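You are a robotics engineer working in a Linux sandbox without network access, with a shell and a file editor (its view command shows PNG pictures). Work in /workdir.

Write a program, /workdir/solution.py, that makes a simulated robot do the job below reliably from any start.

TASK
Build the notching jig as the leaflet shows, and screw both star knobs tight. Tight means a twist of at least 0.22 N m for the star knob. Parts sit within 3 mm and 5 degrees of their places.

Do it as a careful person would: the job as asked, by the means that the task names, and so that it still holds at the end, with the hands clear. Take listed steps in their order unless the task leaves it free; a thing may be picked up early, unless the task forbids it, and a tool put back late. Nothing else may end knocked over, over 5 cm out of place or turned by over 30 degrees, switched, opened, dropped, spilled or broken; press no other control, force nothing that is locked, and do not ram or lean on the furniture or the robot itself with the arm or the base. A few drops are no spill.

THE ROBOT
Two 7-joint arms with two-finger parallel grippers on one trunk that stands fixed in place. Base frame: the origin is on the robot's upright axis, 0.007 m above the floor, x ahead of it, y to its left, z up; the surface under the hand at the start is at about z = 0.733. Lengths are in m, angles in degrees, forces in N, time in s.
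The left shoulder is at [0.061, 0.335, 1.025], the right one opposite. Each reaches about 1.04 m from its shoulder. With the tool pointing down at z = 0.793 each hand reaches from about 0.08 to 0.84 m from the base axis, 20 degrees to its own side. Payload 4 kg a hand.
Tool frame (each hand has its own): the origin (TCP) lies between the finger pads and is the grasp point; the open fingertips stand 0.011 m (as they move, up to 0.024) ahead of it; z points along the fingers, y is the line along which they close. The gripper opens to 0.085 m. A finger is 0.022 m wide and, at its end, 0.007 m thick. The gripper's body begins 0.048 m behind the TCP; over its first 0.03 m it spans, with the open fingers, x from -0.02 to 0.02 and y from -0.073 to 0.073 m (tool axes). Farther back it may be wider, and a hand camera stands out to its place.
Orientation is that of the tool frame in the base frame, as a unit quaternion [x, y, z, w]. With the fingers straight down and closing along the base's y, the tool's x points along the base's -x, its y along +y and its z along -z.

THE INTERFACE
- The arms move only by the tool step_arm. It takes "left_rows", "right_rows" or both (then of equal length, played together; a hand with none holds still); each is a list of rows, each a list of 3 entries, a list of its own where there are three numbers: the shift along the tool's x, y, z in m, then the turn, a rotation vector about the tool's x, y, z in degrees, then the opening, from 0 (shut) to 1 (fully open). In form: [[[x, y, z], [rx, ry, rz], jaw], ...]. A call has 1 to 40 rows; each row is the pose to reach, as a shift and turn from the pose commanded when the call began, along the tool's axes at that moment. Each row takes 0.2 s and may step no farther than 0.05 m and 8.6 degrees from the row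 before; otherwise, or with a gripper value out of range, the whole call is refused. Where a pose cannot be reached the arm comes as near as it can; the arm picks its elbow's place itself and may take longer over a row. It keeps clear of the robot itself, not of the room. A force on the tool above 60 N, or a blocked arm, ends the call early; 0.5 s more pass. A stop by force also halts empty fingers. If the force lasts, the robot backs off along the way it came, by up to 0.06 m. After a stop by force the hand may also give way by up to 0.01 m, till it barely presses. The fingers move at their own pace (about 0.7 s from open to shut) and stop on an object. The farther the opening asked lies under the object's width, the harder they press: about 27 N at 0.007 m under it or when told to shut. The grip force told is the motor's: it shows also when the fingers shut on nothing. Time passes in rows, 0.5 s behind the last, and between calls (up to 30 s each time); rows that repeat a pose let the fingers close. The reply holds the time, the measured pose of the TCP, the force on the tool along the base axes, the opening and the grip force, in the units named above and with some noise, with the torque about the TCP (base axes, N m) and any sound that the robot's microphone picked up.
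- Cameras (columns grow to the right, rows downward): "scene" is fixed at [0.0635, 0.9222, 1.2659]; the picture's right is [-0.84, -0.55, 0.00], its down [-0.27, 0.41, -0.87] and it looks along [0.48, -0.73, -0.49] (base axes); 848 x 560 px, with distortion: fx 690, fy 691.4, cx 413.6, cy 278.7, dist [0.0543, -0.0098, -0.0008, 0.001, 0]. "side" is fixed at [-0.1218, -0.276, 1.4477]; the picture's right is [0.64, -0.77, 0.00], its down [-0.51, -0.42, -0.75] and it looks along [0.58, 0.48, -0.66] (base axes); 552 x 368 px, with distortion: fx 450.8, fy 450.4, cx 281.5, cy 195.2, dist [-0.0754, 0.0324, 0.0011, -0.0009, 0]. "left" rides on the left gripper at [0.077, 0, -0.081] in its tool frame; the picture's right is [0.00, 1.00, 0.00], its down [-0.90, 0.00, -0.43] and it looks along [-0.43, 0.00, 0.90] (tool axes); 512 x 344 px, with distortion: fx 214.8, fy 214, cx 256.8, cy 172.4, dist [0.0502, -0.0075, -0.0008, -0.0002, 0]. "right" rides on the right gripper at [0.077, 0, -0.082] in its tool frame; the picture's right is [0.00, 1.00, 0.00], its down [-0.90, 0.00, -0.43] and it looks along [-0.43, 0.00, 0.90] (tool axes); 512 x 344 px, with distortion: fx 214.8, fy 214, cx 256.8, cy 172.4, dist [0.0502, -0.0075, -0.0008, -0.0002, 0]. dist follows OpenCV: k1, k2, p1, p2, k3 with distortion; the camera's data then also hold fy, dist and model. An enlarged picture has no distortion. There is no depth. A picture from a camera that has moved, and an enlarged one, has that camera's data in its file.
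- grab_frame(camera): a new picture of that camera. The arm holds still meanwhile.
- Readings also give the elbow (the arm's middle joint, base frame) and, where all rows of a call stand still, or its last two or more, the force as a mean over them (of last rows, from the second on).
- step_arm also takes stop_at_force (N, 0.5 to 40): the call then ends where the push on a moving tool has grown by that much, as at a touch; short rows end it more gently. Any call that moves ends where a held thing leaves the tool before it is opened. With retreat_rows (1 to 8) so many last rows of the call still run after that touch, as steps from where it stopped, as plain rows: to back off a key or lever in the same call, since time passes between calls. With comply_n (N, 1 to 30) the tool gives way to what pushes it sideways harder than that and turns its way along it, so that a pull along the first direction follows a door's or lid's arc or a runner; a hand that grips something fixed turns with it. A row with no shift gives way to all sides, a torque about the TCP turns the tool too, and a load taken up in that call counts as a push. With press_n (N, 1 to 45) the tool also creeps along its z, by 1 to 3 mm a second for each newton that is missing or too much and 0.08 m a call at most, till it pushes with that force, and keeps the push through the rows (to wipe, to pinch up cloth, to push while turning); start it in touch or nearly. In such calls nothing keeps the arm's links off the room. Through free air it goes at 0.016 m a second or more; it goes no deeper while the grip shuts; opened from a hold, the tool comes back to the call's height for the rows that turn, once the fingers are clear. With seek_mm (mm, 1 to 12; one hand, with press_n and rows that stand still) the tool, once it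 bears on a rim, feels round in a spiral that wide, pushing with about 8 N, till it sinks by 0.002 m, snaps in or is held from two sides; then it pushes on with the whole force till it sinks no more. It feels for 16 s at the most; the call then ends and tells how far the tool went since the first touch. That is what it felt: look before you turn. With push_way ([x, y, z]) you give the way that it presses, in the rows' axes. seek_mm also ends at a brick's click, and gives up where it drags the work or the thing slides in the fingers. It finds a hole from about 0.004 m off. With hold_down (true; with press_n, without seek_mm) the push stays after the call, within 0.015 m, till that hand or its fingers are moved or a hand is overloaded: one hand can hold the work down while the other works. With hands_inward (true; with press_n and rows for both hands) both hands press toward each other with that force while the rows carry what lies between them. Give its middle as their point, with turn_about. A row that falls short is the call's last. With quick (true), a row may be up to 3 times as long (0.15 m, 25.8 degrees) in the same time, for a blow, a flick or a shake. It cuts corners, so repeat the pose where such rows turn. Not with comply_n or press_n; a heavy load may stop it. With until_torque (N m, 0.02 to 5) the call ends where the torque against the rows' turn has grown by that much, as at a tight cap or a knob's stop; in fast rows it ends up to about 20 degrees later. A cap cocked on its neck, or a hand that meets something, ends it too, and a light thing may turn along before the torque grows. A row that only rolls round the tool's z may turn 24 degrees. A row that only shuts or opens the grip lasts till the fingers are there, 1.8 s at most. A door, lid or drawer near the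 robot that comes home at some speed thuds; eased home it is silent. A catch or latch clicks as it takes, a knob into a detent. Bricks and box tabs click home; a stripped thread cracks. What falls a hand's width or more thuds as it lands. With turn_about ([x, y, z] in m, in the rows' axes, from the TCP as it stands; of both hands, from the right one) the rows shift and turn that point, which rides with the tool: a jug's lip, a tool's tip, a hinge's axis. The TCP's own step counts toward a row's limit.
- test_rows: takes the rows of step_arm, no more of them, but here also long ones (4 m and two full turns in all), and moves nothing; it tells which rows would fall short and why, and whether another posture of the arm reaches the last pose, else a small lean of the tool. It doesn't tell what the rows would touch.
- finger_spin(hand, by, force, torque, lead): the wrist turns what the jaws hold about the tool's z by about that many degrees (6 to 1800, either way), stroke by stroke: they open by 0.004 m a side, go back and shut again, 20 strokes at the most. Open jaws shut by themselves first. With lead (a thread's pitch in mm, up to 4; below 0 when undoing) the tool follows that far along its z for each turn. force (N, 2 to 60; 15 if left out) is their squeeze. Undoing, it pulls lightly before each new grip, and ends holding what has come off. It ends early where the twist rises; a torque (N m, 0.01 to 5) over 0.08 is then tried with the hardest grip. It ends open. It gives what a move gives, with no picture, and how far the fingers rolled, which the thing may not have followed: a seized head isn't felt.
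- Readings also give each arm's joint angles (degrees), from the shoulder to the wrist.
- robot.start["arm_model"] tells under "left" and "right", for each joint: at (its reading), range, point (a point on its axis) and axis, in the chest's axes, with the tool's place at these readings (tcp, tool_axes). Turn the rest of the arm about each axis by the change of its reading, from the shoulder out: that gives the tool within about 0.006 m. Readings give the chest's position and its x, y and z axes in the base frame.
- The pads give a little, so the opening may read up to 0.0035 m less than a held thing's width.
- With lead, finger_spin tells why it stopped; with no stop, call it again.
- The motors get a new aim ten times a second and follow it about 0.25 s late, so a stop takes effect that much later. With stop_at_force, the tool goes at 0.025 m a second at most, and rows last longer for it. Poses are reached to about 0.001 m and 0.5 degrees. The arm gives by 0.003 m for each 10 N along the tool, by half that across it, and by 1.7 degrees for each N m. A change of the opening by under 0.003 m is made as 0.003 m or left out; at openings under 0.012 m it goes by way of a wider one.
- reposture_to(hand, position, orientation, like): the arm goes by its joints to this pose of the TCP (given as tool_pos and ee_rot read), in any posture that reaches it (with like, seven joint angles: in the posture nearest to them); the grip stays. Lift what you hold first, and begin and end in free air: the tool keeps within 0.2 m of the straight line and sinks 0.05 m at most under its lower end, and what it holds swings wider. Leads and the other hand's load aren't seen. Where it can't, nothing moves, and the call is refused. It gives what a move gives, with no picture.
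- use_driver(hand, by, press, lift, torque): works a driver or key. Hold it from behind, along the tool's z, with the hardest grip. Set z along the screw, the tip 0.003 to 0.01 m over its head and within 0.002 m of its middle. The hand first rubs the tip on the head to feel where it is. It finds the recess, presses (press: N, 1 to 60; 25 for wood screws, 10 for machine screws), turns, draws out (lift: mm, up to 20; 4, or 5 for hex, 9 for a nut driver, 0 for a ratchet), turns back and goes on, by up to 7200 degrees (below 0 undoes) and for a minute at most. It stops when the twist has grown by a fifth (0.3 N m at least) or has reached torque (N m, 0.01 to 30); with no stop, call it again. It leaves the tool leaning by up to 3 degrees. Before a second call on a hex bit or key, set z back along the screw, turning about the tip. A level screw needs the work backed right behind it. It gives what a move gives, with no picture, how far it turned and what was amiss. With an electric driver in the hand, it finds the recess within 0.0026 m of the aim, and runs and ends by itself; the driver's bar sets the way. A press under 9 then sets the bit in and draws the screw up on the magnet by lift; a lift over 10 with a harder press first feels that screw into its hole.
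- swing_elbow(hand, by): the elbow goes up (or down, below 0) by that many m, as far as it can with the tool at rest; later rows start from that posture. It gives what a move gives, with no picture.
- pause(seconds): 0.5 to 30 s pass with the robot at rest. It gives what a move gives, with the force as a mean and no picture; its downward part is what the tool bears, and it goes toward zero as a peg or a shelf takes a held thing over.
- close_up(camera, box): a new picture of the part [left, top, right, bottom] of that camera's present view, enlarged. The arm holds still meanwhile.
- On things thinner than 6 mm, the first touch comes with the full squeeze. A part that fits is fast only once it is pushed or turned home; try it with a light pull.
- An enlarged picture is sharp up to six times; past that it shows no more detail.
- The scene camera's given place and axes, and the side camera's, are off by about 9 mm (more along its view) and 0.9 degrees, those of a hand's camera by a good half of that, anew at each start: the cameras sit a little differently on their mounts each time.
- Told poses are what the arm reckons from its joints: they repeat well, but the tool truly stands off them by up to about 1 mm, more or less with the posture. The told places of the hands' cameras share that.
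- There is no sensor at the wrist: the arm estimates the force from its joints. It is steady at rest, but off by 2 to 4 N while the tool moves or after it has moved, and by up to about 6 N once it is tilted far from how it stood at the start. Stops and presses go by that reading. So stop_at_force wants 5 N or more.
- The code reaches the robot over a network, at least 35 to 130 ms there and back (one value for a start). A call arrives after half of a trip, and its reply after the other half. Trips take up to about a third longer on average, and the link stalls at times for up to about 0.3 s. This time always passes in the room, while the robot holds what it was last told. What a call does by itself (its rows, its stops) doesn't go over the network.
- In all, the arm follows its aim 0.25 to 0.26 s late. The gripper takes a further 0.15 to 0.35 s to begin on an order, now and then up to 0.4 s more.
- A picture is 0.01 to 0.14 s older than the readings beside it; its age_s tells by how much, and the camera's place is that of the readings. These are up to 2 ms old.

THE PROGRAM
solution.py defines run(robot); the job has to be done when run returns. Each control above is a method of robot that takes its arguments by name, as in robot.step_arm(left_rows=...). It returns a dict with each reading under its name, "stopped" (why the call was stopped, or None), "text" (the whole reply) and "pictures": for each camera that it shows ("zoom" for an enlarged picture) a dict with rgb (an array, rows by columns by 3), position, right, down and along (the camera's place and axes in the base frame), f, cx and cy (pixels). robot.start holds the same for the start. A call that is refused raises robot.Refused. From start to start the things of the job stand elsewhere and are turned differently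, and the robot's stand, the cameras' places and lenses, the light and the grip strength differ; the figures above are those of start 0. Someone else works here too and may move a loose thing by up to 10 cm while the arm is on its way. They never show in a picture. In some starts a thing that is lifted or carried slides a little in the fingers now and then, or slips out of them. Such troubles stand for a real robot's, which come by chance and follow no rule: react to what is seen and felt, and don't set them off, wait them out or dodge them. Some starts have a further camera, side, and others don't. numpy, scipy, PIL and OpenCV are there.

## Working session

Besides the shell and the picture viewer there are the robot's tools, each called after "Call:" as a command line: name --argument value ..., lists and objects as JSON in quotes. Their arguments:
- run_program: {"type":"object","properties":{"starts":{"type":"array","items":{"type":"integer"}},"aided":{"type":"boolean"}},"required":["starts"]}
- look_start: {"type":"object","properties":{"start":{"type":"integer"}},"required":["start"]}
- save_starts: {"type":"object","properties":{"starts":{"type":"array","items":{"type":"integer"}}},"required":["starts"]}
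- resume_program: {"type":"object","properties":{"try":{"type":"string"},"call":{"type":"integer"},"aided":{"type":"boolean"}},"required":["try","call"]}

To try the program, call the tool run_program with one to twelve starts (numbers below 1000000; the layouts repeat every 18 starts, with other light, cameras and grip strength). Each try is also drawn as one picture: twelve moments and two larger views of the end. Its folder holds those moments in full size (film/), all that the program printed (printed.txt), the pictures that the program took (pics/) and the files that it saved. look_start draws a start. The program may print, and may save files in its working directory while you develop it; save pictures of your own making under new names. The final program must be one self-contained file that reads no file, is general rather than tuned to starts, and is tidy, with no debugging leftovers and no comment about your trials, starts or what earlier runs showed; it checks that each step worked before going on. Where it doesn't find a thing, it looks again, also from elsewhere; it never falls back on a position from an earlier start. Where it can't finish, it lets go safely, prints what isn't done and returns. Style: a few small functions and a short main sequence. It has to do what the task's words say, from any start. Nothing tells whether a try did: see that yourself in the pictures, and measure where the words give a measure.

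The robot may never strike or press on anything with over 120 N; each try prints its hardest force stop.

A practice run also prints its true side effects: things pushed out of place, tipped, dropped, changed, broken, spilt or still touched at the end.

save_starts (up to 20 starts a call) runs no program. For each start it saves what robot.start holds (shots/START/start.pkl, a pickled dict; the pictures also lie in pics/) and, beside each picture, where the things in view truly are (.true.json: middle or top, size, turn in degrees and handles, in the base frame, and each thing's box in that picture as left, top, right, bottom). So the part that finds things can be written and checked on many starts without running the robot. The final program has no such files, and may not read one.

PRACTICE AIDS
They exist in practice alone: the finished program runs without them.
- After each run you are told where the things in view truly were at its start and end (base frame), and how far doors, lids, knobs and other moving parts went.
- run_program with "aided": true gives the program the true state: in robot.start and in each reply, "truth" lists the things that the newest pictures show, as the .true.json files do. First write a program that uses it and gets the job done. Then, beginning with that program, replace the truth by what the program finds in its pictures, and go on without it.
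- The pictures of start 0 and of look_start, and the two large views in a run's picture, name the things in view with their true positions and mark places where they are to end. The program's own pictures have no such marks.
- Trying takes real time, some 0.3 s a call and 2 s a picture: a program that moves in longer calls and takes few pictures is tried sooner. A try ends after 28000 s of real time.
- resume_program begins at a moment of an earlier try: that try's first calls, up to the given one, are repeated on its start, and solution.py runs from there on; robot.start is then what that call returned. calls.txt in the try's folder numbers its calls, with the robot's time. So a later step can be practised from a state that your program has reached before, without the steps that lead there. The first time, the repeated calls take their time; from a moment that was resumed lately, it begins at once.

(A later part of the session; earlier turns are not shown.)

Call:
run_program --starts '[58,19,29,26,56,59]' --aided true

```text
start 58: the program ran to its end; ended at 867 s after 399 calls; force stops 0; side effects: none; picture: runs/044_start58/film.png
truly, at the start (base frame, m): jig deck middle [0.475, 0.055, 0.78], turned -90.0 degrees; low bridge middle [0.607, 0.413, 0.762], turned 175.0 degrees; dark index block middle [0.424, -0.177, 0.752], turned -87.0 degrees; notched fence middle [0.506, 0.258, 0.774], turned 179.0 degrees; stop block middle [0.333, -0.029, 0.767], turned -69.0 degrees; washer middle [0.507, -0.187, 0.769], turned -92.0 degrees; washer middle [0.505, -0.241, 0.769], turned -92.0 degrees; star knob middle [0.336, -0.239, 0.756], turned -128.0 degrees; star knob middle [0.619, -0.332, 0.756], turned 76.0 degrees; washer holder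 middle [0.505, -0.239, 0.758], turned -92.0 degrees; leaflet middle [0.775, -0.057, 0.876], turned -74.0 degrees
truly, at the end (base frame, m): jig deck middle [0.474, 0.055, 0.78], turned -90.0 degrees; low bridge middle [0.607, 0.413, 0.762], turned 175.0 degrees; dark index block middle [0.41, -0.214, 0.746], turned -164.0 degrees; notched fence middle [0.533, 0.055, 0.794], turned -90.0 degrees; stop block middle [0.333, -0.029, 0.767], turned -69.0 degrees; washer middle [0.507, -0.187, 0.769], turned -92.0 degrees; washer middle [0.53, 0.123, 0.799], turned -71.0 degrees; star knob middle [0.336, -0.239, 0.756], turned -128.0 degrees; star knob middle [0.619, -0.332, 0.756], turned 76.0 degrees; dark wedge middle [0.38, 0.515, 0.787], turned -90.0 degrees; dark wedge middle [0.38, 0.575, 0.787], turned -90.0 degrees; wedge holder middle [0.38, 0.545, 0.758], turned -90.0 degrees; washer holder middle [0.505, -0.239, 0.758], turned -92.0 degrees
0.1 OK fence
@ 111 Trouble: DROP
@ 162 Trouble: DROP
@ 203 Trouble: DROP
@ 238 Trouble: the washer was not found
@ 269 Trouble: the washer was not found
@ 304 Trouble: the washer was not found
@ 335 Trouble: the washer was not found
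@ 366 Trouble: the washer was not found
@ 398 Trouble: the washer was not found
FAILED washer

start 19: the program ran to its end; ended at 622 s after 308 calls; force stops 0; side effects: none; picture: runs/044_start19/film.png
truly, at the start (base frame, m): jig deck middle [0.45, 0.132, 0.77], turned -179.0 degrees; low bridge middle [0.5, 0.368, 0.753], turned -11.0 degrees; dark index block middle [0.343, -0.231, 0.743], turned 113.0 degrees; notched fence middle [0.45, 0.288, 0.765], turned -9.0 degrees; stop block middle [0.541, 0.001, 0.758], turned 167.0 degrees; washer middle [0.637, -0.132, 0.759], turned -121.0 degrees; washer middle [0.609, -0.178, 0.759], turned -121.0 degrees; star knob middle [0.342, -0.078, 0.746], turned 60.0 degrees; star knob middle [0.468, -0.044, 0.746], turned -131.0 degrees; washer holder middle [0.61, -0.176, 0.748], turned -121.0 degrees
truly, at the end (base frame, m): jig deck middle [0.451, 0.132, 0.77], turned -179.0 degrees; low bridge middle [0.5, 0.368, 0.753], turned -11.0 degrees; dark index block middle [0.343, -0.231, 0.743], turned 113.0 degrees; notched fence middle [0.453, 0.074, 0.785], turned -179.0 degrees; stop block middle [0.541, 0.001, 0.758], turned 167.0 degrees; washer middle [0.642, -0.126, 0.759], turned -121.0 degrees; washer middle [0.578, 0.077, 0.797], turned 26.0 degrees; star knob middle [0.342, -0.078, 0.746], turned 60.0 degrees; star knob middle [0.468, -0.044, 0.746], turned -131.0 degrees; leaflet middle [0.828, 0.007, 0.866], turned -99.0 degrees; washer holder middle [0.615, -0.171, 0.748], turned -121.0 degrees; dark wedge middle [0.399, 0.551, 0.778], turned -91.0 degrees; wedge holder middle [0.4, 0.581, 0.749], turned -91.0 degrees
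0.3 OK fence
@ 108 Trouble: DROP
@ 151 Trouble: DROP
@ 217 Trouble: DROP
@ 256 Trouble: DROP
OK washer

start 29: the program ran to its end; ended at 1198 s after 487 calls; force stops 0; side effects: none; picture: runs/044_start29/film.png
truly, at the start (base frame, m): jig deck middle [0.408, 0.181, 0.772], turned 94.0 degrees; low bridge middle [0.37, 0.462, 0.755], turned -176.0 degrees; dark index block middle [0.368, -0.059, 0.745], turned 9.0 degrees; notched fence middle [0.353, 0.363, 0.767], turned 7.0 degrees; stop block middle [0.566, 0.273, 0.76], turned -142.0 degrees; washer middle [0.55, -0.052, 0.761], turned -92.0 degrees; washer middle [0.549, -0.106, 0.761], turned -92.0 degrees; star knob middle [0.425, -0.067, 0.748], turned 72.0 degrees; star knob middle [0.292, 0.003, 0.748], turned -163.0 degrees; leaflet middle [0.735, 0.142, 0.869], turned -84.0 degrees; washer holder middle [0.549, -0.104, 0.75], turned -92.0 degrees; dark wedge middle [0.281, 0.622, 0.78], turned -85.0 degrees
truly, at the end (base frame, m): jig deck middle [0.408, 0.181, 0.772], turned 94.0 degrees; low bridge middle [0.37, 0.462, 0.755], turned -176.0 degrees; dark index block middle [0.368, -0.059, 0.745], turned 9.0 degrees; notched fence middle [0.35, 0.176, 0.787], turned 94.0 degrees; stop block middle [0.566, 0.273, 0.76], turned -142.0 degrees; washer middle [0.55, -0.052, 0.761], turned -92.0 degrees; washer middle [0.398, 0.024, 0.747], turned -179.0 degrees; star knob middle [0.425, -0.067, 0.748], turned 72.0 degrees; star knob middle [0.292, 0.003, 0.748], turned -163.0 degrees; dark wedge middle [0.281, 0.622, 0.78], turned -85.0 degrees; dark wedge middle [0.276, 0.681, 0.78], turned -85.0 degrees; wedge holder middle [0.278, 0.652, 0.751], turned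 -85.0 degrees
-0.2 OK fence
@ 108 Trouble: DROP
@ 160 Trouble: DROP
@ 225 Trouble: DROP
@ 301 Trouble: DROP
@ 348 Trouble: the washer was not found
@ 379 Trouble: the washer was not found
@ 416 Trouble: the washer was not found
@ 449 Trouble: the washer was not found
@ 486 Trouble: the washer was not found
FAILED washer

start 26: the program ran to its end; ended at 875 s after 422 calls; force stops 0; side effects: none; picture: runs/044_start26/film.png
truly, at the start (base frame, m): jig deck middle [0.425, 0.105, 0.785], turned -174.0 degrees; low bridge middle [0.502, 0.452, 0.767], turned -12.0 degrees; dark index block middle [0.375, -0.027, 0.757], turned 69.0 degrees; notched fence middle [0.485, 0.278, 0.779], turned -9.0 degrees; stop block middle [0.393, -0.237, 0.772], turned 125.0 degrees; washer middle [0.511, -0.084, 0.774], turned -53.0 degrees; washer middle [0.544, -0.127, 0.774], turned -53.0 degrees; star knob middle [0.393, -0.126, 0.761], turned 143.0 degrees; star knob middle [0.556, -0.255, 0.761], turned -62.0 degrees; washer holder middle [0.543, -0.126, 0.763], turned -53.0 degrees; leaflet middle [0.828, 0.201, 0.881], turned -85.0 degrees
truly, at the end (base frame, m): jig deck middle [0.424, 0.105, 0.785], turned -174.0 degrees; low bridge middle [0.502, 0.452, 0.767], turned -12.0 degrees; dark index block middle [0.375, -0.027, 0.757], turned 69.0 degrees; notched fence middle [0.43, 0.048, 0.799], turned -174.0 degrees; stop block middle [0.393, -0.237, 0.772], turned 125.0 degrees; washer middle [0.526, -0.034, 0.758], turned 1.0 degrees; washer middle [0.543, -0.129, 0.774], turned -51.0 degrees; star knob middle [0.393, -0.126, 0.761], turned 143.0 degrees; star knob middle [0.556, -0.255, 0.761], turned -62.0 degrees; dark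 wedge middle [0.326, 0.582, 0.792], turned -84.0 degrees; dark wedge middle [0.32, 0.641, 0.792], turned -84.0 degrees; wedge holder middle [0.323, 0.611, 0.763], turned -84.0 degrees
0.6 OK fence
@ 101 Trouble: DROP
@ 140 Trouble: DROP
@ 178 Trouble: DROP
@ 216 Trouble: the washer was not found
@ 247 Trouble: the washer was not found
@ 322 Trouble: DROP
@ 357 Trouble: the washer was not found
@ 388 Trouble: the washer was not found
@ 421 Trouble: the washer was not found
FAILED washer

start 56: the program ran to its end; ended at 2227 s after 1003 calls; force stops 0; side effects: none; picture: runs/044_start56/film.png
truly, at the start (base frame, m): jig deck middle [0.635, 0.183, 0.779], turned -147.0 degrees; low bridge middle [0.634, 0.541, 0.762], turned -166.0 degrees; dark index block middle [0.475, -0.192, 0.752], turned 6.0 degrees; notched fence middle [0.658, 0.407, 0.774], turned 1.0 degrees; stop block middle [0.664, -0.136, 0.767], turned -137.0 degrees; washer middle [0.794, -0.001, 0.768], turned -97.0 degrees; washer middle [0.788, -0.054, 0.768], turned -97.0 degrees; star knob middle [0.602, -0.008, 0.755], turned 165.0 degrees; star knob middle [0.503, -0.128, 0.755], turned 83.0 degrees
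truly, at the end (base frame, m): jig deck middle [0.635, 0.182, 0.779], turned -148.0 degrees; low bridge middle [0.634, 0.541, 0.762], turned -166.0 degrees; dark index block middle [0.475, -0.192, 0.752], turned 6.0 degrees; notched fence middle [0.667, 0.134, 0.794], turned -148.0 degrees; stop block middle [0.664, -0.136, 0.767], turned -137.0 degrees; washer middle [0.794, -0.001, 0.768], turned -97.0 degrees; washer middle [0.615, 0.187, 0.764], turned -122.0 degrees; star knob middle [0.602, -0.008, 0.755], turned 165.0 degrees; star knob middle [0.503, -0.128, 0.755], turned 83.0 degrees; dark wedge middle [0.467, 0.65, 0.787], turned -85.0 degrees; dark wedge middle [0.462, 0.71, 0.787], turned -85.0 degrees; wedge holder middle [0.464, 0.68, 0.758], turned -85.0 degrees
1.6 1.0 OK fence
@ 113 Trouble: DROP
@ 267 Trouble: the washer cannot be brought to its place
@ 412 Trouble: the washer cannot be brought to its place
@ 556 Trouble: the washer cannot be brought to its place
@ 704 Trouble: the washer cannot be brought to its place
@ 850 Trouble: the washer cannot be brought to its place
@ 907 Trouble: the fingers missed the washer
@ 941 Trouble: the fingers missed the washer
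@ 990 Trouble: the left hand's move ended early (out of reach)
FAILED washer

start 59: the program ran to its end; ended at 807 s after 370 calls; force stops 0; side effects: none; picture: runs/044_start59/film.png
truly, at the start (base frame, m): jig deck middle [0.673, 0.183, 0.786], turned -105.0 degrees; low bridge middle [0.618, 0.527, 0.768], turned -162.0 degrees; dark index block middle [0.537, -0.044, 0.758], turned 24.0 degrees; notched fence middle [0.669, 0.392, 0.78], turned 3.0 degrees; stop block middle [0.564, -0.223, 0.773], turned -139.0 degrees; washer middle [0.774, -0.047, 0.775], turned -97.0 degrees; washer middle [0.767, -0.1, 0.775], turned -97.0 degrees; star knob middle [0.48, 0.261, 0.762], turned -19.0 degrees; star knob middle [0.549, -0.137, 0.762], turned -81.0 degrees; washer holder middle [0.768, -0.098, 0.764], turned -97.0 degrees
truly, at the end (base frame, m): jig deck middle [0.674, 0.183, 0.786], turned -105.0 degrees; low bridge middle [0.618, 0.527, 0.768], turned -162.0 degrees; dark index block middle [0.537, -0.044, 0.758], turned 24.0 degrees; notched fence middle [0.73, 0.168, 0.8], turned -105.0 degrees; stop block middle [0.564, -0.223, 0.773], turned -139.0 degrees; washer middle [0.774, -0.047, 0.775], turned -97.0 degrees; washer middle [0.754, 0.107, 0.751], turned -9.0 degrees; star knob middle [0.48, 0.261, 0.762], turned -19.0 degrees; star knob middle [0.549, -0.137, 0.762], turned -81.0 degrees; dark wedge middle [0.506, 0.63, 0.793], turned -84.0 degrees; dark wedge middle [0.5, 0.69, 0.793], turned -84.0 degrees; wedge holder middle [0.503, 0.66, 0.764], turned -84.0 degrees
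-0.0 OK fence
@ 112 Trouble: DROP
@ 148 Trouble: the washer was not found
@ 179 Trouble: the washer was not found
@ 211 Trouble: the washer was not found
@ 243 Trouble: the washer was not found
@ 275 Trouble: the washer was not found
@ 307 Trouble: the washer was not found
@ 338 Trouble: the washer was not found
@ 369 Trouble: the washer was not found
FAILED washer
```

```bash
cd /workdir && ls dev dev/src && wc -l dev/src/*.py && cat dev/build.sh && cat dev/src/f_job.py dev/src/g_main.py
```

```text
dev:
build.sh
calls.sh
colors.py
dims.py
dims2.py
dims3.py
ed.py
ent.sh
findtest.py
ins.sh
lg.sh
lib0.py
lib1.py
loads.py
loads1.pkl
loads2.pkl
loadtest.py
margins.py
pc.py
plans.py
ranks.py
ready.py
replay.py
rv.py
sheet.py
show.py
src
state.py
survey.py
sv.pkl
sv.py
tail_aided.py
tail_drop.py
tail_log.py
tail_miss.py
tail_r.py
tail_state.py
tail_x.py
tr.py
truth.py
tw.py
v1fit.pkl
views0.pkl
views1.pkl
vis.py

dev/src:
a_geometry.py
b_shapes.py
c_fit.py
d_hand.py
e_find.py
f_job.py
g_main.py
  157 dev/src/a_geometry.py
   99 dev/src/b_shapes.py
  212 dev/src/c_fit.py
  231 dev/src/d_hand.py
   57 dev/src/e_find.py
  748 dev/src/f_job.py
   15 dev/src/g_main.py
 1519 total
#!/bin/bash
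cd /workdir; cat dev/src/*.py > solution.py; for t in "$@"; do cat dev/tail_$t.py >> solution.py; done; python3 -m py_compile solution.py && rm -rf __pycache__
# ---------------------------------------------------------------- the job

Plan = namedtuple("Plan", "cost hand tool tipped width here there")


class Part(Body):
    """A part of the kit. It is widest at the height `waist`, looks the same after a turn by
    `period`, and comes to lie by one of the turns in `falls` if it tips over."""

    def __init__(self, name, shape, tone, waist, period=360, falls=(), reversible=False):
        super().__init__(None, shape, name)
        self.tone, self.waist, self.period, self.falls, self.reversible = tone, waist, period, falls, reversible
        self.outline = np.vstack(shape.corners)
        self.long = bool(np.ptp(self.outline[:, 0]) > 100)
        self.base = self.seat = self.entry = self.grips = self.source = None
        self.turned = 0

    def goes(self, base, seat, entry, *grips):
        """It belongs at `seat` on its base, and first meets that base `entry` higher up. A grip is
        the jaws' yaw, the width there, the height of the contact and the fingertips' reach past it."""
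        self.base, self.seat, self.entry, self.grips = base, seat, entry, grips
        return self

    @property
    def mounted(self):
        return self.base is not None and self.carrier is self.base

    @property
    def corners(self):
        return apply(self.T, self.outline)

    @property
    def home(self):
        return self.base.T @ self.seat

    @property
    def fallen(self):
        return self.T[2, 2] < 0.7

    @property
    def leeway(self):
        """Lying level, it may shift and turn on its ground; leaning, it may move in all ways."""
        up = self.T[2, :3] ** 2
        return np.r_[10.1 - 10 * up, 0.05 + 10 * up] if up.max() > 0.999 else np.full(6, 5.0)

    def engaged(self, height):
        """Whether it is in line with its seat, and less than this height above it."""
        miss = offset(self.home, self.T)
        return norm(miss[:2]) + self.long * abs(wrap(miss[5], self.period)) < 2 and miss[2] < height

    def turns(self):
        """The turns after which it looks the same."""
        flips = [at(), pose((0, 0, 2 * self.waist), (180, 0, 0))] if self.reversible else [at()]
        return [flip @ at(yaw=yaw) for flip in flips for yaw in range(0, 360, self.period)]

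    def rests(self):
        """Its poses on a level top, each centred over the origin."""
        yield at()
        for turn in self.falls:
            corners = apply(pose(turn=turn), self.outline)
            yield pose(-corners.min(axis=0) - np.ptp(corners, axis=0) * (0.5, 0.5, 0), turn)

    def leanings(self, T):
        """Poses like this one, but propped up at an end or at a side."""
        middle, along = apply(T, (0, 0, self.waist)), unit(T[:3, 0] * (1, 1, 0))
        for turn in (*np.outer((-40, -20, 20, 40), np.cross(UP, along)), -35 * along, 35 * along):
            leant = pose(middle, turn) @ at(*-middle) @ T
            yield at(z=apply(T, self.outline)[:, 2].min() - apply(leant, self.outline)[:, 2].min()) @ leant

    def holds(self, leans, grips=None, frame=at()):
        """The ways to hold it: the tool's pose on the part, the width between the jaws, a cost."""
        for (rank, (yaw, width, height, depth)), flip, lean in itertools.product(enumerate(grips or self.grips), (0, 180), leans):
            aside = np.clip(-lean / 4, -5, 5) if depth < 5 else 0
            depth -= (11 - abs(aside)) * abs(np.sin(np.radians(lean))) * (depth > 5)
            tool = frame @ at(0, 0, height, yaw + flip) @ DOWN @ pose(turn=(0, lean, 0)) @ at(-aside, 0, depth - fingertips(width))
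            if self.shape.distance(apply(tool, hand_points(width + 12))).min() > 2:
                yield tool, width, rank + abs(lean) / 15 + 3 * (abs(lean) > 30)

    def side_holds(self):
        """Holds for a long part that lies on its side, which leave its middle free."""
        width, roll = self.shape.corners[0][:, 2].max(), -90 * np.sign(self.T[2, 1])
        for x in (-100, 100):
            yield from self.holds(LEANS[1:-1], [(0, width, 0, 7)], pose((x, 0, width / 2), (roll, 0, 0)))

    def slanted_holds(self, goal):
        """Holds that are clear of the ground both as the part lies and as it will lie at the goal."""
        ups = goal[2, :3], self.T[2, :3]
        for axis, lean in itertools.product(np.r_[np.eye(3), -np.eye(3)], (-24, -8, 0, 8, 24)):
            if abs(ups @ axis).max() > 0.4 or np.dot(*ups) < -0.3:
                continue
            spread, back = self.outline @ axis, unit(sum(ups) * (1 - abs(axis)))
            width = round(np.ptp(spread))
            tool = pose(UP * self.waist * (1 - abs(axis)) + axis * (spread.min() + width / 2))
            tool[:3, :3] = np.c_[np.cross(back, axis), axis, -back]
            tool = tool @ pose(turn=(0, lean, 0)) @ at(z=8 - fingertips(width))
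            for up in ups:
                tool = at(*up * max((self.outline @ up).min() + 0.7 - (apply(tool, hand_points(width)) @ up).min(), 0)) @ tool
            pads = list(itertools.product((-9, 0, 9), (2 - width / 2, width / 2 - 2), fingertips(width) - np.r_[2, 7, 12]))
            if max(tool[:3, 2] @ up for up in ups) < -0.58 and self.shape.distance(apply(tool, pads)).min() < 0:
                yield tool, width, abs(lean) / 15


class Job:
    def __init__(self, robot):
        self.robot = robot
        self.hands = [Hand(robot, "left"), Hand(robot, "right")]
        self.table, self.calibrated, self.surveys = 740.0, False, 0
        deck = self.deck = Part("deck", deck_shape(), PALE, 14)
        self.holder = Part("washer holder", holder_shape(), YELLOW, 7)
        self.leaflet = Part("leaflet", leaflet_shape(), ANY, 3)
        self.index = Part("index block", index_shape(), DARK, 9, 180, [(90, 0, 0), (0, 90, 0)], reversible=True)
        self.index.goes(deck, at(52, 48, 14, 90), 6, (0, 6, 14, 6))
        self.fence = Part("fence", fence_shape(), YELLOW, 23, 360, [(90, 0, 0), (-90, 0, 0)])
        self.fence.goes(deck, at(0, 58, 20), 53.2, (0, 20, 36, 17))
        self.washers = [Part("washer", washer_shape(), GREY, 2, 20)
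                        .goes(deck, at(x, 58, 62), 11.2, (0, 24, 1.5, 0.6)) for x in (-125, 125)]
        self.knobs = [Part("star knob", knob_shape(), DARK, 19, 72, [(0, -58, 0), (0, -90, 0), (0, 180, 0)])
                      .goes(deck, at(x, 58, 65), 8.2, (90, 37, 19, 13)) for x in (-125, 125)]
        self.stop = Part("stop block", stop_shape(), RED, 39, 180, [(90, 0, 0), (0, 90, 0), (180, 0, 0)])
        self.stop.goes(self.fence, at(-68, 0, 4, 90), 38, (90, 41, 38, 14), (0, 30, 46, 6))
        self.bridge = Part("bridge", bridge_shape(), YELLOW, 12, 180, [(90, 0, 0)])
        self.bridge.goes(deck, at(0, -70, 20), 14, (0, 18, 23, 16))
        self.steps = [self.index, self.fence, *self.washers, *self.knobs, self.stop, self.bridge]

    @property
    def scene(self):
        return [body for body in (self.deck, self.holder, self.leaflet, *self.steps) if body.local is not None]

    # ---- moving about

    def crowding(self, points, *ignored):
        """A cost for how near these points come to the table and the things on it."""
        gaps = [body.gap(points) for body in self.scene if body not in ignored]
        return sum(max(10 - gap, 0) ** 2 / 20 + 100 * (gap < 0) for gap in gaps) + 100 * (points[:, 2].min() < self.table)

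    def tightness(self, T, opening, *ignored):
        """A cost for how little room a hand has at this pose."""
        corners = np.vstack([body.corners for body in self.scene if body not in ignored])
        poked = hand_shape(opening).distance(apply(inv(T), corners)).min() < 0
        return self.crowding(apply(T, hand_points(opening)), *ignored) + 100 * poked

    def take_turn(self, hand):
        """The other hand makes room for this one."""
        for other in self.hands:
            if other is not hand and norm(offset(other.T, other.rest)[:3]) > 20:
                self.park(other)

    def park(self, hand):
        if hand.T[2, 3] < self.table + 280:
            self.fly(hand, hand.rest)
        hand.straighten()

    def lifted(self, T):
        """This pose of a part, raised to the height at which things are carried."""
        return at(z=max(self.table + CARRY_HEIGHT + 25 * (1 - T[2, 2]) + min(150 * abs(T[2, 0]), 60) - T[2, 3], 20)) @ T

    def fly(self, hand, goal):
        """Through the air to the goal, by the route with the most room."""
        if hand.load and not hand.load.long and hand.overbent:
            hand.rise(150)
            hand.straighten()
        points = hand_points(hand.opening)[::3]
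        if hand.load:
            points = np.r_[points, apply(hand.load.local, hand.load.shape.edges[::10, :3])]
        routes = [hand.route(goal, detour=detour) for detour in (0, 1, 100, 200)]
        costs = [k / 10 + max(self.crowding(apply(T, points), hand.load) + 50 * np.isinf(hand.strain(T)) for T in route[::2])
                 for k, route in enumerate(routes)]
        hand.follow(routes[np.argmin(costs)])

    def best_turn(self, hand, part, place, tool, width, arriving=False):
        """Of the part's like turns at this place, the one that suits the hand best, and its cost.
        Arriving, the fingertips go no lower than the seat."""
        best, lowest = (np.inf, None), apply(tool, hand_points(width + 12))[:, 2].min()
        tool = at(z=max(1 - lowest, 0) * (arriving and place[2, 2] > 0.9)) @ tool
        for turn in part.turns():
            cost = max(hand.strain(T @ turn @ tool) for T in (place, self.lifted(place)))
            if cost < best[0]:
                best = min(best, (cost + self.tightness(place @ turn @ tool, width + 12, part), turn), key=FIRST)
        return best

    def plan(self, part, goal, holds):
        """The best way to take the part to the goal. A far part may be tipped a little by the grip."""
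        plans = []
        for hand, (tool, width, cost) in itertools.product(self.hands, holds):
            arrival, there = self.best_turn(hand, part, goal, tool, width, arriving=True)
            for tip in (0, -7, 7, -14, 14) if part.period > 90 and not part.fallen else (0,):
                tipped = tool @ at(z=15) @ pose(turn=(tip, 0, 0)) @ at(z=-15)
                departure, here = self.best_turn(hand, part, part.T, tipped, width)
                plans.append(Plan(cost + departure + arrival + abs(tip) / 2, hand, tool, tipped, width, here, there))
        return min(plans, key=FIRST, default=Plan(np.inf, *[None] * 6))

    # ---- measuring

    def measure(self, views, part, reach, leeway=None):
        before = part.T
        if fit(views, [part], {part: leeway or part.leeway}, reach, self.scene) < 0.4:
            part.T = before
            raise Trouble(f"the {part.name} is not where it was expected")

    def measure_base(self, hand, part, reach, views=None):
        views = views or hand.look(None, apply(part.home, circle(0, 0, 0, 45, 8)))
        for base in dict.fromkeys((self.deck, part.base)):
            self.measure(views, base, reach)

    def measure_load(self, hand):
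        """Measures the held part anew if it has slid in the fingers."""
        part = hand.load
        near = part.shape.edges[:, :3][abs(apply(part.local, part.shape.edges[:, :3])[:, 0] - 60) < (45 if part.long else 99)]
        views = hand.look(part.corners, apply(part.T, near)) if part.long else hand.look(part.corners)
        return follow_slide(views, part, abs(part.local[1, :3]), self.scene)

    # ---- handling

    def hover(self, hand, part, tool, width):
        self.take_turn(hand)
        hand.opening = max(width + 12, 24)
        self.fly(hand, self.lifted(part.T) @ tool)

    def touch(self, hand, T):
        hand.opening = 0
        self.fly(hand, at(z=100) @ T)
        hand.move(at(z=15) @ T)
        hand.lower(20)

    def straddle(self, hand, part, tool, leeway=None):
        """From above the part: measures it and lowers the open fingers round it.
        At a washer they reach farther, so that they bear on the ground if it lies flat."""
        self.measure(hand.look(part.corners), part, 4, leeway)
        above = at(z=part.corners[:, 2].max() + 36 - (part.T @ tool)[2, 3])
        hand.move(above @ part.T @ tool)
        self.measure(hand.look(part.corners), part, 2, leeway)
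        hand.settle(above @ part.T @ tool, 0.4)
        overreach = 4.5 * (part in self.washers)
        if hand.lower(hand.T[2, 3] - (part.T @ tool)[2, 3] + overreach, 3) > 3 + overreach:
            hand.setbacks.append(part.T @ tool)
            raise Trouble(f"the fingers met something over the {part.name}")

    def grasp(self, part, plan):
        if plan.cost > 100:
            raise Trouble(f"there is no way to handle the {part.name}")
        hand, part.T = plan.hand, part.T @ plan.here
        self.hover(hand, part, plan.tipped, plan.width)
        self.straddle(hand, part, plan.tipped)
        hand.jaws(0)
        if abs(hand.width - plan.width + 1) > 3.5:
            hand.setbacks.append(hand.T)
            raise Trouble(f"the fingers missed the {part.name}")
        return hand

    def pick(self, part, plan):
        hand = self.grasp(part, plan)
        views = hand.look(part.corners)
        part.source, part.T = part.T, part.T @ plan.tipped @ inv(plan.tool)
        part.T = part.T @ at(yaw=offset(part.T, hand.T @ inv(plan.tool))[5])
        across = abs(plan.tool[:3, 1])
        leeway = np.r_[0.01 + 2 * across, 5.05 - 5 * across] if part.long else (2, 2, 2, 5, 5, 0.01 if part is self.index else 5)
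        fit(views, [part], {part: np.minimum(part.leeway, leeway)}, 2, self.scene)
        hand.load = part
        part.attach(hand)
        hand.rise((self.lifted(part.T) - part.T)[2, 3])
        return hand

    def present(self, hand, part):
        """Brings the held part just over the place where it enters its seat."""
        aside = at(y=-0.7 * part.seat[1, 3] * part.long)
        self.fly(hand, self.lifted(part.base.T @ aside @ part.seat) @ inv(part.local))
        self.measure_load(hand)
        self.measure_base(hand, part, 6)
        hand.move(part.home @ at(z=part.entry + 5) @ inv(part.local))
        if self.measure_load(hand) < 0.45:
< truncated lines 337-554 >
...*circle(0, 0, 0, 44, 16)):
            deck.T = at(*shift) @ start
            cost = max(self.plan_tightening(knob)[0] for knob in knobs)
            if cost < 6 and not options:
                return
            points = apply(deck.T, deck.shape.edges[::10, :3])
            options.append((cost + self.crowding(points, deck, *[part for part in self.steps if part.mounted]), shift))
        deck.T, shift = start, at(*min(options, key=FIRST)[1])
        hand = self.grasp(self.fence, self.plan(self.fence, shift @ self.fence.T, self.fence.holds(LEANS)))
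        hand.move(shift @ hand.T, 3)
        deck.T = shift @ start
        self.let_go(hand)
        self.rise_clear(hand)
        self.measure(hand.look(None), deck, 6)

    def tighten(self, knob):
        """One hand presses the deck down while the other screws the knob home."""
        if self.plan_tightening(knob)[0] > 100:
            self.draw_near(knob)
        cost, hand, tool, width, turn, helper, prop = self.plan_tightening(knob)
        if cost > 100:
            raise Trouble("the deck cannot be held for tightening")
        knob.T = knob.T @ turn @ at(yaw=STROKE / 2)
        self.hover(hand, knob, tool, width)
        self.touch(helper, prop)
        helper.press(press_n=14, hold_down=True)
        self.straddle(hand, knob, tool, (3, 3, 3, 0.05, 0.05, 10))
        self.screw(hand, knob, tool)
        self.let_go(hand)
        helper.play([at(z=20) @ helper.T] * 2)
        self.rise_clear(helper)
        self.rise_clear(hand)

    def screw(self, hand, knob, tool):
        """Stroke by stroke, till the knob has run down its thread and takes the twist with a margin."""
        wound = 0
        for stroke in range(30):
            hand.jaws(0)
            start = hand.T
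            stopped = hand.twist(knob.T, STROKE, until_torque=TIGHT + 0.16)
            travel = (knob.turned + hand.rolled(start)) * LEAD / 360
            seated = stopped and travel > knob.entry - 1.3 and offset(knob.home, knob.T)[2] < 2.5
            twist = hand.mean_twist(knob.T, 4) if seated else 0
            hand.jaws(hand.width + 10)
            if seated and twist - hand.mean_twist(knob.T, -4) > TIGHT + 0.1:
                return
            turned = hand.rolled(start)
            back = knob.period * round((wound + turned) / knob.period)
            wound, knob.turned = wound + turned - back, knob.turned + turned
            knob.T = knob.T @ at(z=-turned * LEAD / 360, yaw=back - turned)
            hand.follow(hand.route(knob.T @ tool))
            if stroke % 2 or stopped:
                self.measure_knob(hand, knob)
                hand.move(knob.T @ tool)
        raise Trouble("a star knob does not get tight")

    def measure_knob(self, hand, knob):
        """Finds the knob between the open fingers, however far it has followed them."""
        views, guess, options = hand.look(knob.corners), knob.T, []
        for yaw in (0, 24, -24):
            knob.T = guess @ at(yaw=yaw)
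            options.append((fit(views, [knob], {knob: (3, 3, 1, 0.05, 0.05, 15)}, 3, self.scene) - abs(yaw) / 500, knob.T))
        knob.T = best_of(options)[1]

    # ---- finding things

    def look_down(self, hand, x, y, *regions):
        """Takes the camera over this spot, or as near as the arm reaches, and looks."""
        self.take_turn(hand)
        out = np.array([x, y + 70 * hand.sign]) - hand.shoulder[:2]
        place = hand.shoulder[:2] + unit(out) * np.clip(norm(out), 300, 640)
        hand.opening = 85
        hand.follow(hand.route(upright((*place, 1040), 180 + 70 * hand.sign, (0, -8, 0)), pace=45))
        return hand.look(*regions)

    def survey(self):
        """Views of the whole table along a zigzag, which runs the other way each time."""
        self.surveys += 1
        return [view for hand, ys in zip(self.hands, ((520, 400, 280, 160), (-260, -150, -40, 70)))
                for k, y in enumerate(ys) for view in self.look_down(hand, (660, 380)[(k + self.surveys) % 2], y, None)]

    def calibrate(self, hand):
        """Finds how the camera sits on the hand, from views of the deck from several sides."""
        self.take_turn(hand)
        deck, views, options = self.deck, [], []
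        guess, out = deck.T, (deck.T[:3, 3] - hand.shoulder) * (1, 1, 0)
        outward = np.cross(unit(out), UP) * max(norm(out) - 540, 0) / 7.5
        for tip, roll in ((-24, -70), (-24, 70), (24, 70), (24, -70)):
            self.fly(hand, upright(guess[:3, 3], bearing(out) + 180 + roll, outward + tip * unit(out)) @ at(-15, 0, -195))
            views += hand.look(deck.corners)
        free = {deck: (10, 10, 10, 0.15, 0.15, 5), hand.mount: (5, 5, 5, 0.6, 0.6, 0.6)}
        stances = {view.stance: (0.3, 0.3, 0.3, 0.05, 0.05, 0.05) for view in views}
        for yaw in (0, 180):
            deck.T, hand.mount.T = guess @ at(yaw=yaw), hand.told_mount
            fit(views, [deck], free, 12)
            options.append((fit(views, [deck], free, 3), deck.T, hand.mount.T))
        _, deck.T, hand.mount.T = max(options, key=FIRST)
        if fit(views, [deck], {**free, **stances}, 2) < 0.5:
            hand.mount.T = hand.told_mount
            raise Trouble("the deck cannot be made out")
        self.table = deck.T[2, 3]

    def vacant(self, part, T):
        """Whether the part's middle is outside all other things at this pose."""
        return all(body.gap(apply(T, [(0, 0, part.waist)])) >= 0 for body in self.scene if body is not part)

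    def guesses(self, part, views, ground=None):
        """Poses that suit the part's colour and outline, on the table or on top of another thing."""
        level = self.table + (ground.shape.corners[0][:, 2].max() if ground else 0)
        for rest in part.rests():
            toned, empty = top_view(views, part.tone, level + apply(rest, (0, 0, part.waist))[2])
            toned, by_outline = (toned, 0.5) if part.long else (toned * table_top(empty), 0.2)
            filled = by_outline * (1 - empty) + (1 - by_outline) * toned * (1 - empty / 2)
            maps = (toned, 1 - toned) if ground else (filled, empty)
            places = [place for place in likely_places(*maps, apply(rest, part.outline))
                      if self.vacant(part, place @ at(z=level) @ rest)
                      and (not ground or ground.gap(apply(place, [(0, 0, level)])) < 1 + 150 * part.long)]
            yaws = (0, part.period / 2) if abs(rest[2, 2]) > 0.9 else range(0, 360, 45 if part in self.knobs else 180)
            for place, yaw in itertools.product(places[:4 if part.base else 1], yaws):
                yield place @ at(z=level, yaw=yaw) @ rest

    def slants(self, part, views):
        """Poses for a long part that lies aslant on the jig, by where its colour hangs in the air."""
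        points = np.vstack([np.insert(GRID[top_view(views, part.tone, z)[0] > 0.8], 2, z, axis=1)
                            for z in self.table + np.arange(5, 125, 8)])
        points = points[norm(points - self.deck.T[:3, 3], axis=1) < 450]
        eyes, others = [view.camera[:3, 3] for view in views], set(self.scene) - {part, self.deck}
        clear = np.sum([view.shows(eye + 1.5 * (points - eye), others) for view, eye in zip(views, eyes)], axis=0)
        for T, yaw, x, roll in itertools.product(likely_bars(points[clear > 0]), range(0, part.period, 180),
                                                 range(-80, 81, 20), range(-90, 91, 45)):
            yield T @ at(x, yaw=yaw) @ pose(turn=(roll, 0, 0)) @ at(z=-part.waist)

    def doubt(self, part, views):
        """How much less an agreement is worth because other things hide the part."""
        points, others = apply(part.T, part.shape.edges[::10, :3]), set(self.scene) - {part}
        hidden = [np.any([body.hides(points, view.camera[:3, 3]) for body in others], axis=0) for view in views]
        return np.mean(hidden) ** 2 / 2

    def tried(self, part, views, guesses, reach=None):
        """The guesses fitted to the views nearest to them, each with its agreement.
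        A reach tells that the part is known to be within that distance."""
        options, twins = [], [body for body in self.scene if body.name == part.name and body is not part]
        for part.T in guesses:
            near = sorted(views, key=lambda view: norm(view.camera[:3, 3] - part.T[:3, 3]))[:4]
            share = fit(near, [part], {part: part.leeway}, reach or (12 if part.long else 5), self.scene)
            if all(norm((twin.T - part.T)[:3, 3]) > 20 for twin in twins):
                options.append((share if reach else share - self.doubt(part, near), part.T))
        return options

    def tried_closely(self, part, views, guesses):
        """Likewise, but each view may be a little off: close-ups are finer than the arm's place is known."""
        options = []
        for _, part.T in self.tried(part, views, guesses):
            share = np.mean([loose_agreement(view, part, self.scene) for view in views])
            options.append((share - self.doubt(part, views), part.T))
        return options

    def find(self, part, views):
        """Finds the part where it was last seen, or else wherever it is now."""
        part.attach(None)
        known = [] if part.T is None else [part.T]
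        if part in self.washers and self.holder.T is not None:
            known += [self.holder.T @ at(x, 0, 24) for x in (-52, -2, 2, 52)]
        share, T = best_of(self.tried(part, views, known))
        if share < SURE:
            share, T = self.search(part, views, known)
        part.T = T if share > (0.55 if part.base else 0.25) else None
        if part.source is not None and share > SURE and part.engaged(1.5 + part.entry * (part in self.knobs)):
            part.attach(part.base)

    def search(self, part, views, known):
        """Searches the table; if that leaves a doubt, also the tops of things, and looks closely."""
        options = self.tried(part, views, [*known, *self.guesses(part, views)])
        share, part.T = best_of(options)
        plain = share > SURE and part.source is None and not part.fallen and part in (self.bridge, self.stop, *self.knobs)
        if plain or not part.base:
            return share, part.T
        tops = [T for ground in (self.deck, self.holder) if ground in self.scene for T in self.guesses(part, views, ground)]
        if part.source is not None:
            tops.append(part.home @ at(z=part.entry * (part in self.knobs)))
        best = self.inspect(part, options + self.tried(part, views, tops))
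        if best[0] > SURE or part.source is None or not part.long:
            return best
        x, y, _ = self.deck.T[:3, 3]
        views = views + [self.look_down(hand, x + shift, y - 40 * hand.sign, None)[0] for hand in self.hands for shift in (-140, 140)]
        return best_of([best, self.inspect(part, self.tried(part, views, self.slants(part, views)))])

    def inspect(self, part, options):
        """Looks closely at the most likely places, from two sides, and picks the pose that fits best."""
        best = (0, None)
        for _ in range(3):
            if not options or best[0] > SURE:
                break
            part.T = best_of(options)[1]
            x, y, _ = place = part.T[:3, 3]
            hand = min(self.hands, key=lambda hand: norm(hand.shoulder - place))
            views = [self.look_down(hand, x + shift, y + shift, part.corners)[0] for shift in (-60, 60)]
            near = [T for _, T in sorted(options, key=FIRST) if norm(T[:3, 3] - place) < 60][-8:]
            found = self.tried_closely(part, views, near)
            if best_of(found)[0] < 0.8 and not part.long:
                leaning = self.tried_closely(part, views, [T for level in near for T in part.leanings(level)])
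                found += [(share - 0.1, T) for share, T in leaning if self.vacant(part, T)]
            best = best_of([best, *found])
            options = [option for option in options if norm(option[1][:3, 3] - place) >= 60]
        return best

    def take_stock(self):
        """Looks over the table and finds everything that is not built in yet."""
        views, deck = self.survey(), self.deck.T
        if self.calibrated:
            self.find(self.deck, views)
        else:
            self.deck.T = next(self.guesses(self.deck, views), None)
        if self.deck.T is None:
            self.deck.T = deck
            raise Trouble("the deck was not found")
        if not self.calibrated:
            for hand in self.hands[::-1]:
                self.calibrate(hand)
            self.calibrated = True
        for part in (self.leaflet, self.holder, self.bridge, self.fence, self.stop, *self.knobs, *self.washers, self.index):
            if not part.mounted:
                self.find(part, views)

    # ---- coping with trouble

    def put_back(self, hand):
        """Puts what is held where it came from; a washer goes on the deck."""
        part = hand.load
        if part and not part.engaged(part.entry):
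            self.rise_clear(hand)
            on_deck = at(*apply(self.deck.T, (15, -15, 20)), bearing(part.T[:, 0]))
            self.set_down(hand, on_deck if part in self.washers else part.source)

    def land(self, hand):
        """Lowers what is still held till it rests on something."""
        if hand.load:
            hand.lower(max(hand.load.corners[:, 2].min() - self.table, 1), 3)

    def recover(self):
        """Lets go of everything safely and takes both hands out of the way."""
        low = [hand for hand in self.hands if hand.load or hand.T[2, 3] < self.table + 230]
        for action, hands in ((self.put_back, low), (self.land, low), (self.let_go, low), (self.rise_clear, low),
                              (self.park, self.hands), (Hand.straighten, self.hands)):
            for hand in hands:
                with suppress(Trouble, self.robot.Refused):
                    action(hand)

    def persist(self, step, *arguments):
        """Does the step. After a mishap it lets go, looks the table over again and starts anew."""
        for attempt in range(ATTEMPTS):
            try:
                if attempt or not self.calibrated:
                    self.take_stock()
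                return step(*arguments)
            except (Trouble, self.robot.Refused) as trouble:
                print(f"Trouble: {trouble}")
                self.recover()
        raise Trouble(f"it did not work in {ATTEMPTS} attempts")


def run(robot):
    job = Job(robot)
    job.recover()
    for done, part in enumerate(job.steps):
        try:
            if part is job.knobs[0]:
                job.persist(job.draw_near, *job.knobs)
            job.persist(job.mount, part)
            if part in job.knobs:
                job.persist(job.tighten, part)
        except Trouble as trouble:
            print(f"Stopped at the {part.name}: {trouble}. Not done:", ", ".join(rest.name for rest in job.steps[done:]))
            return
    job.recover()
    print("The jig is built and both star knobs are tight.")
```

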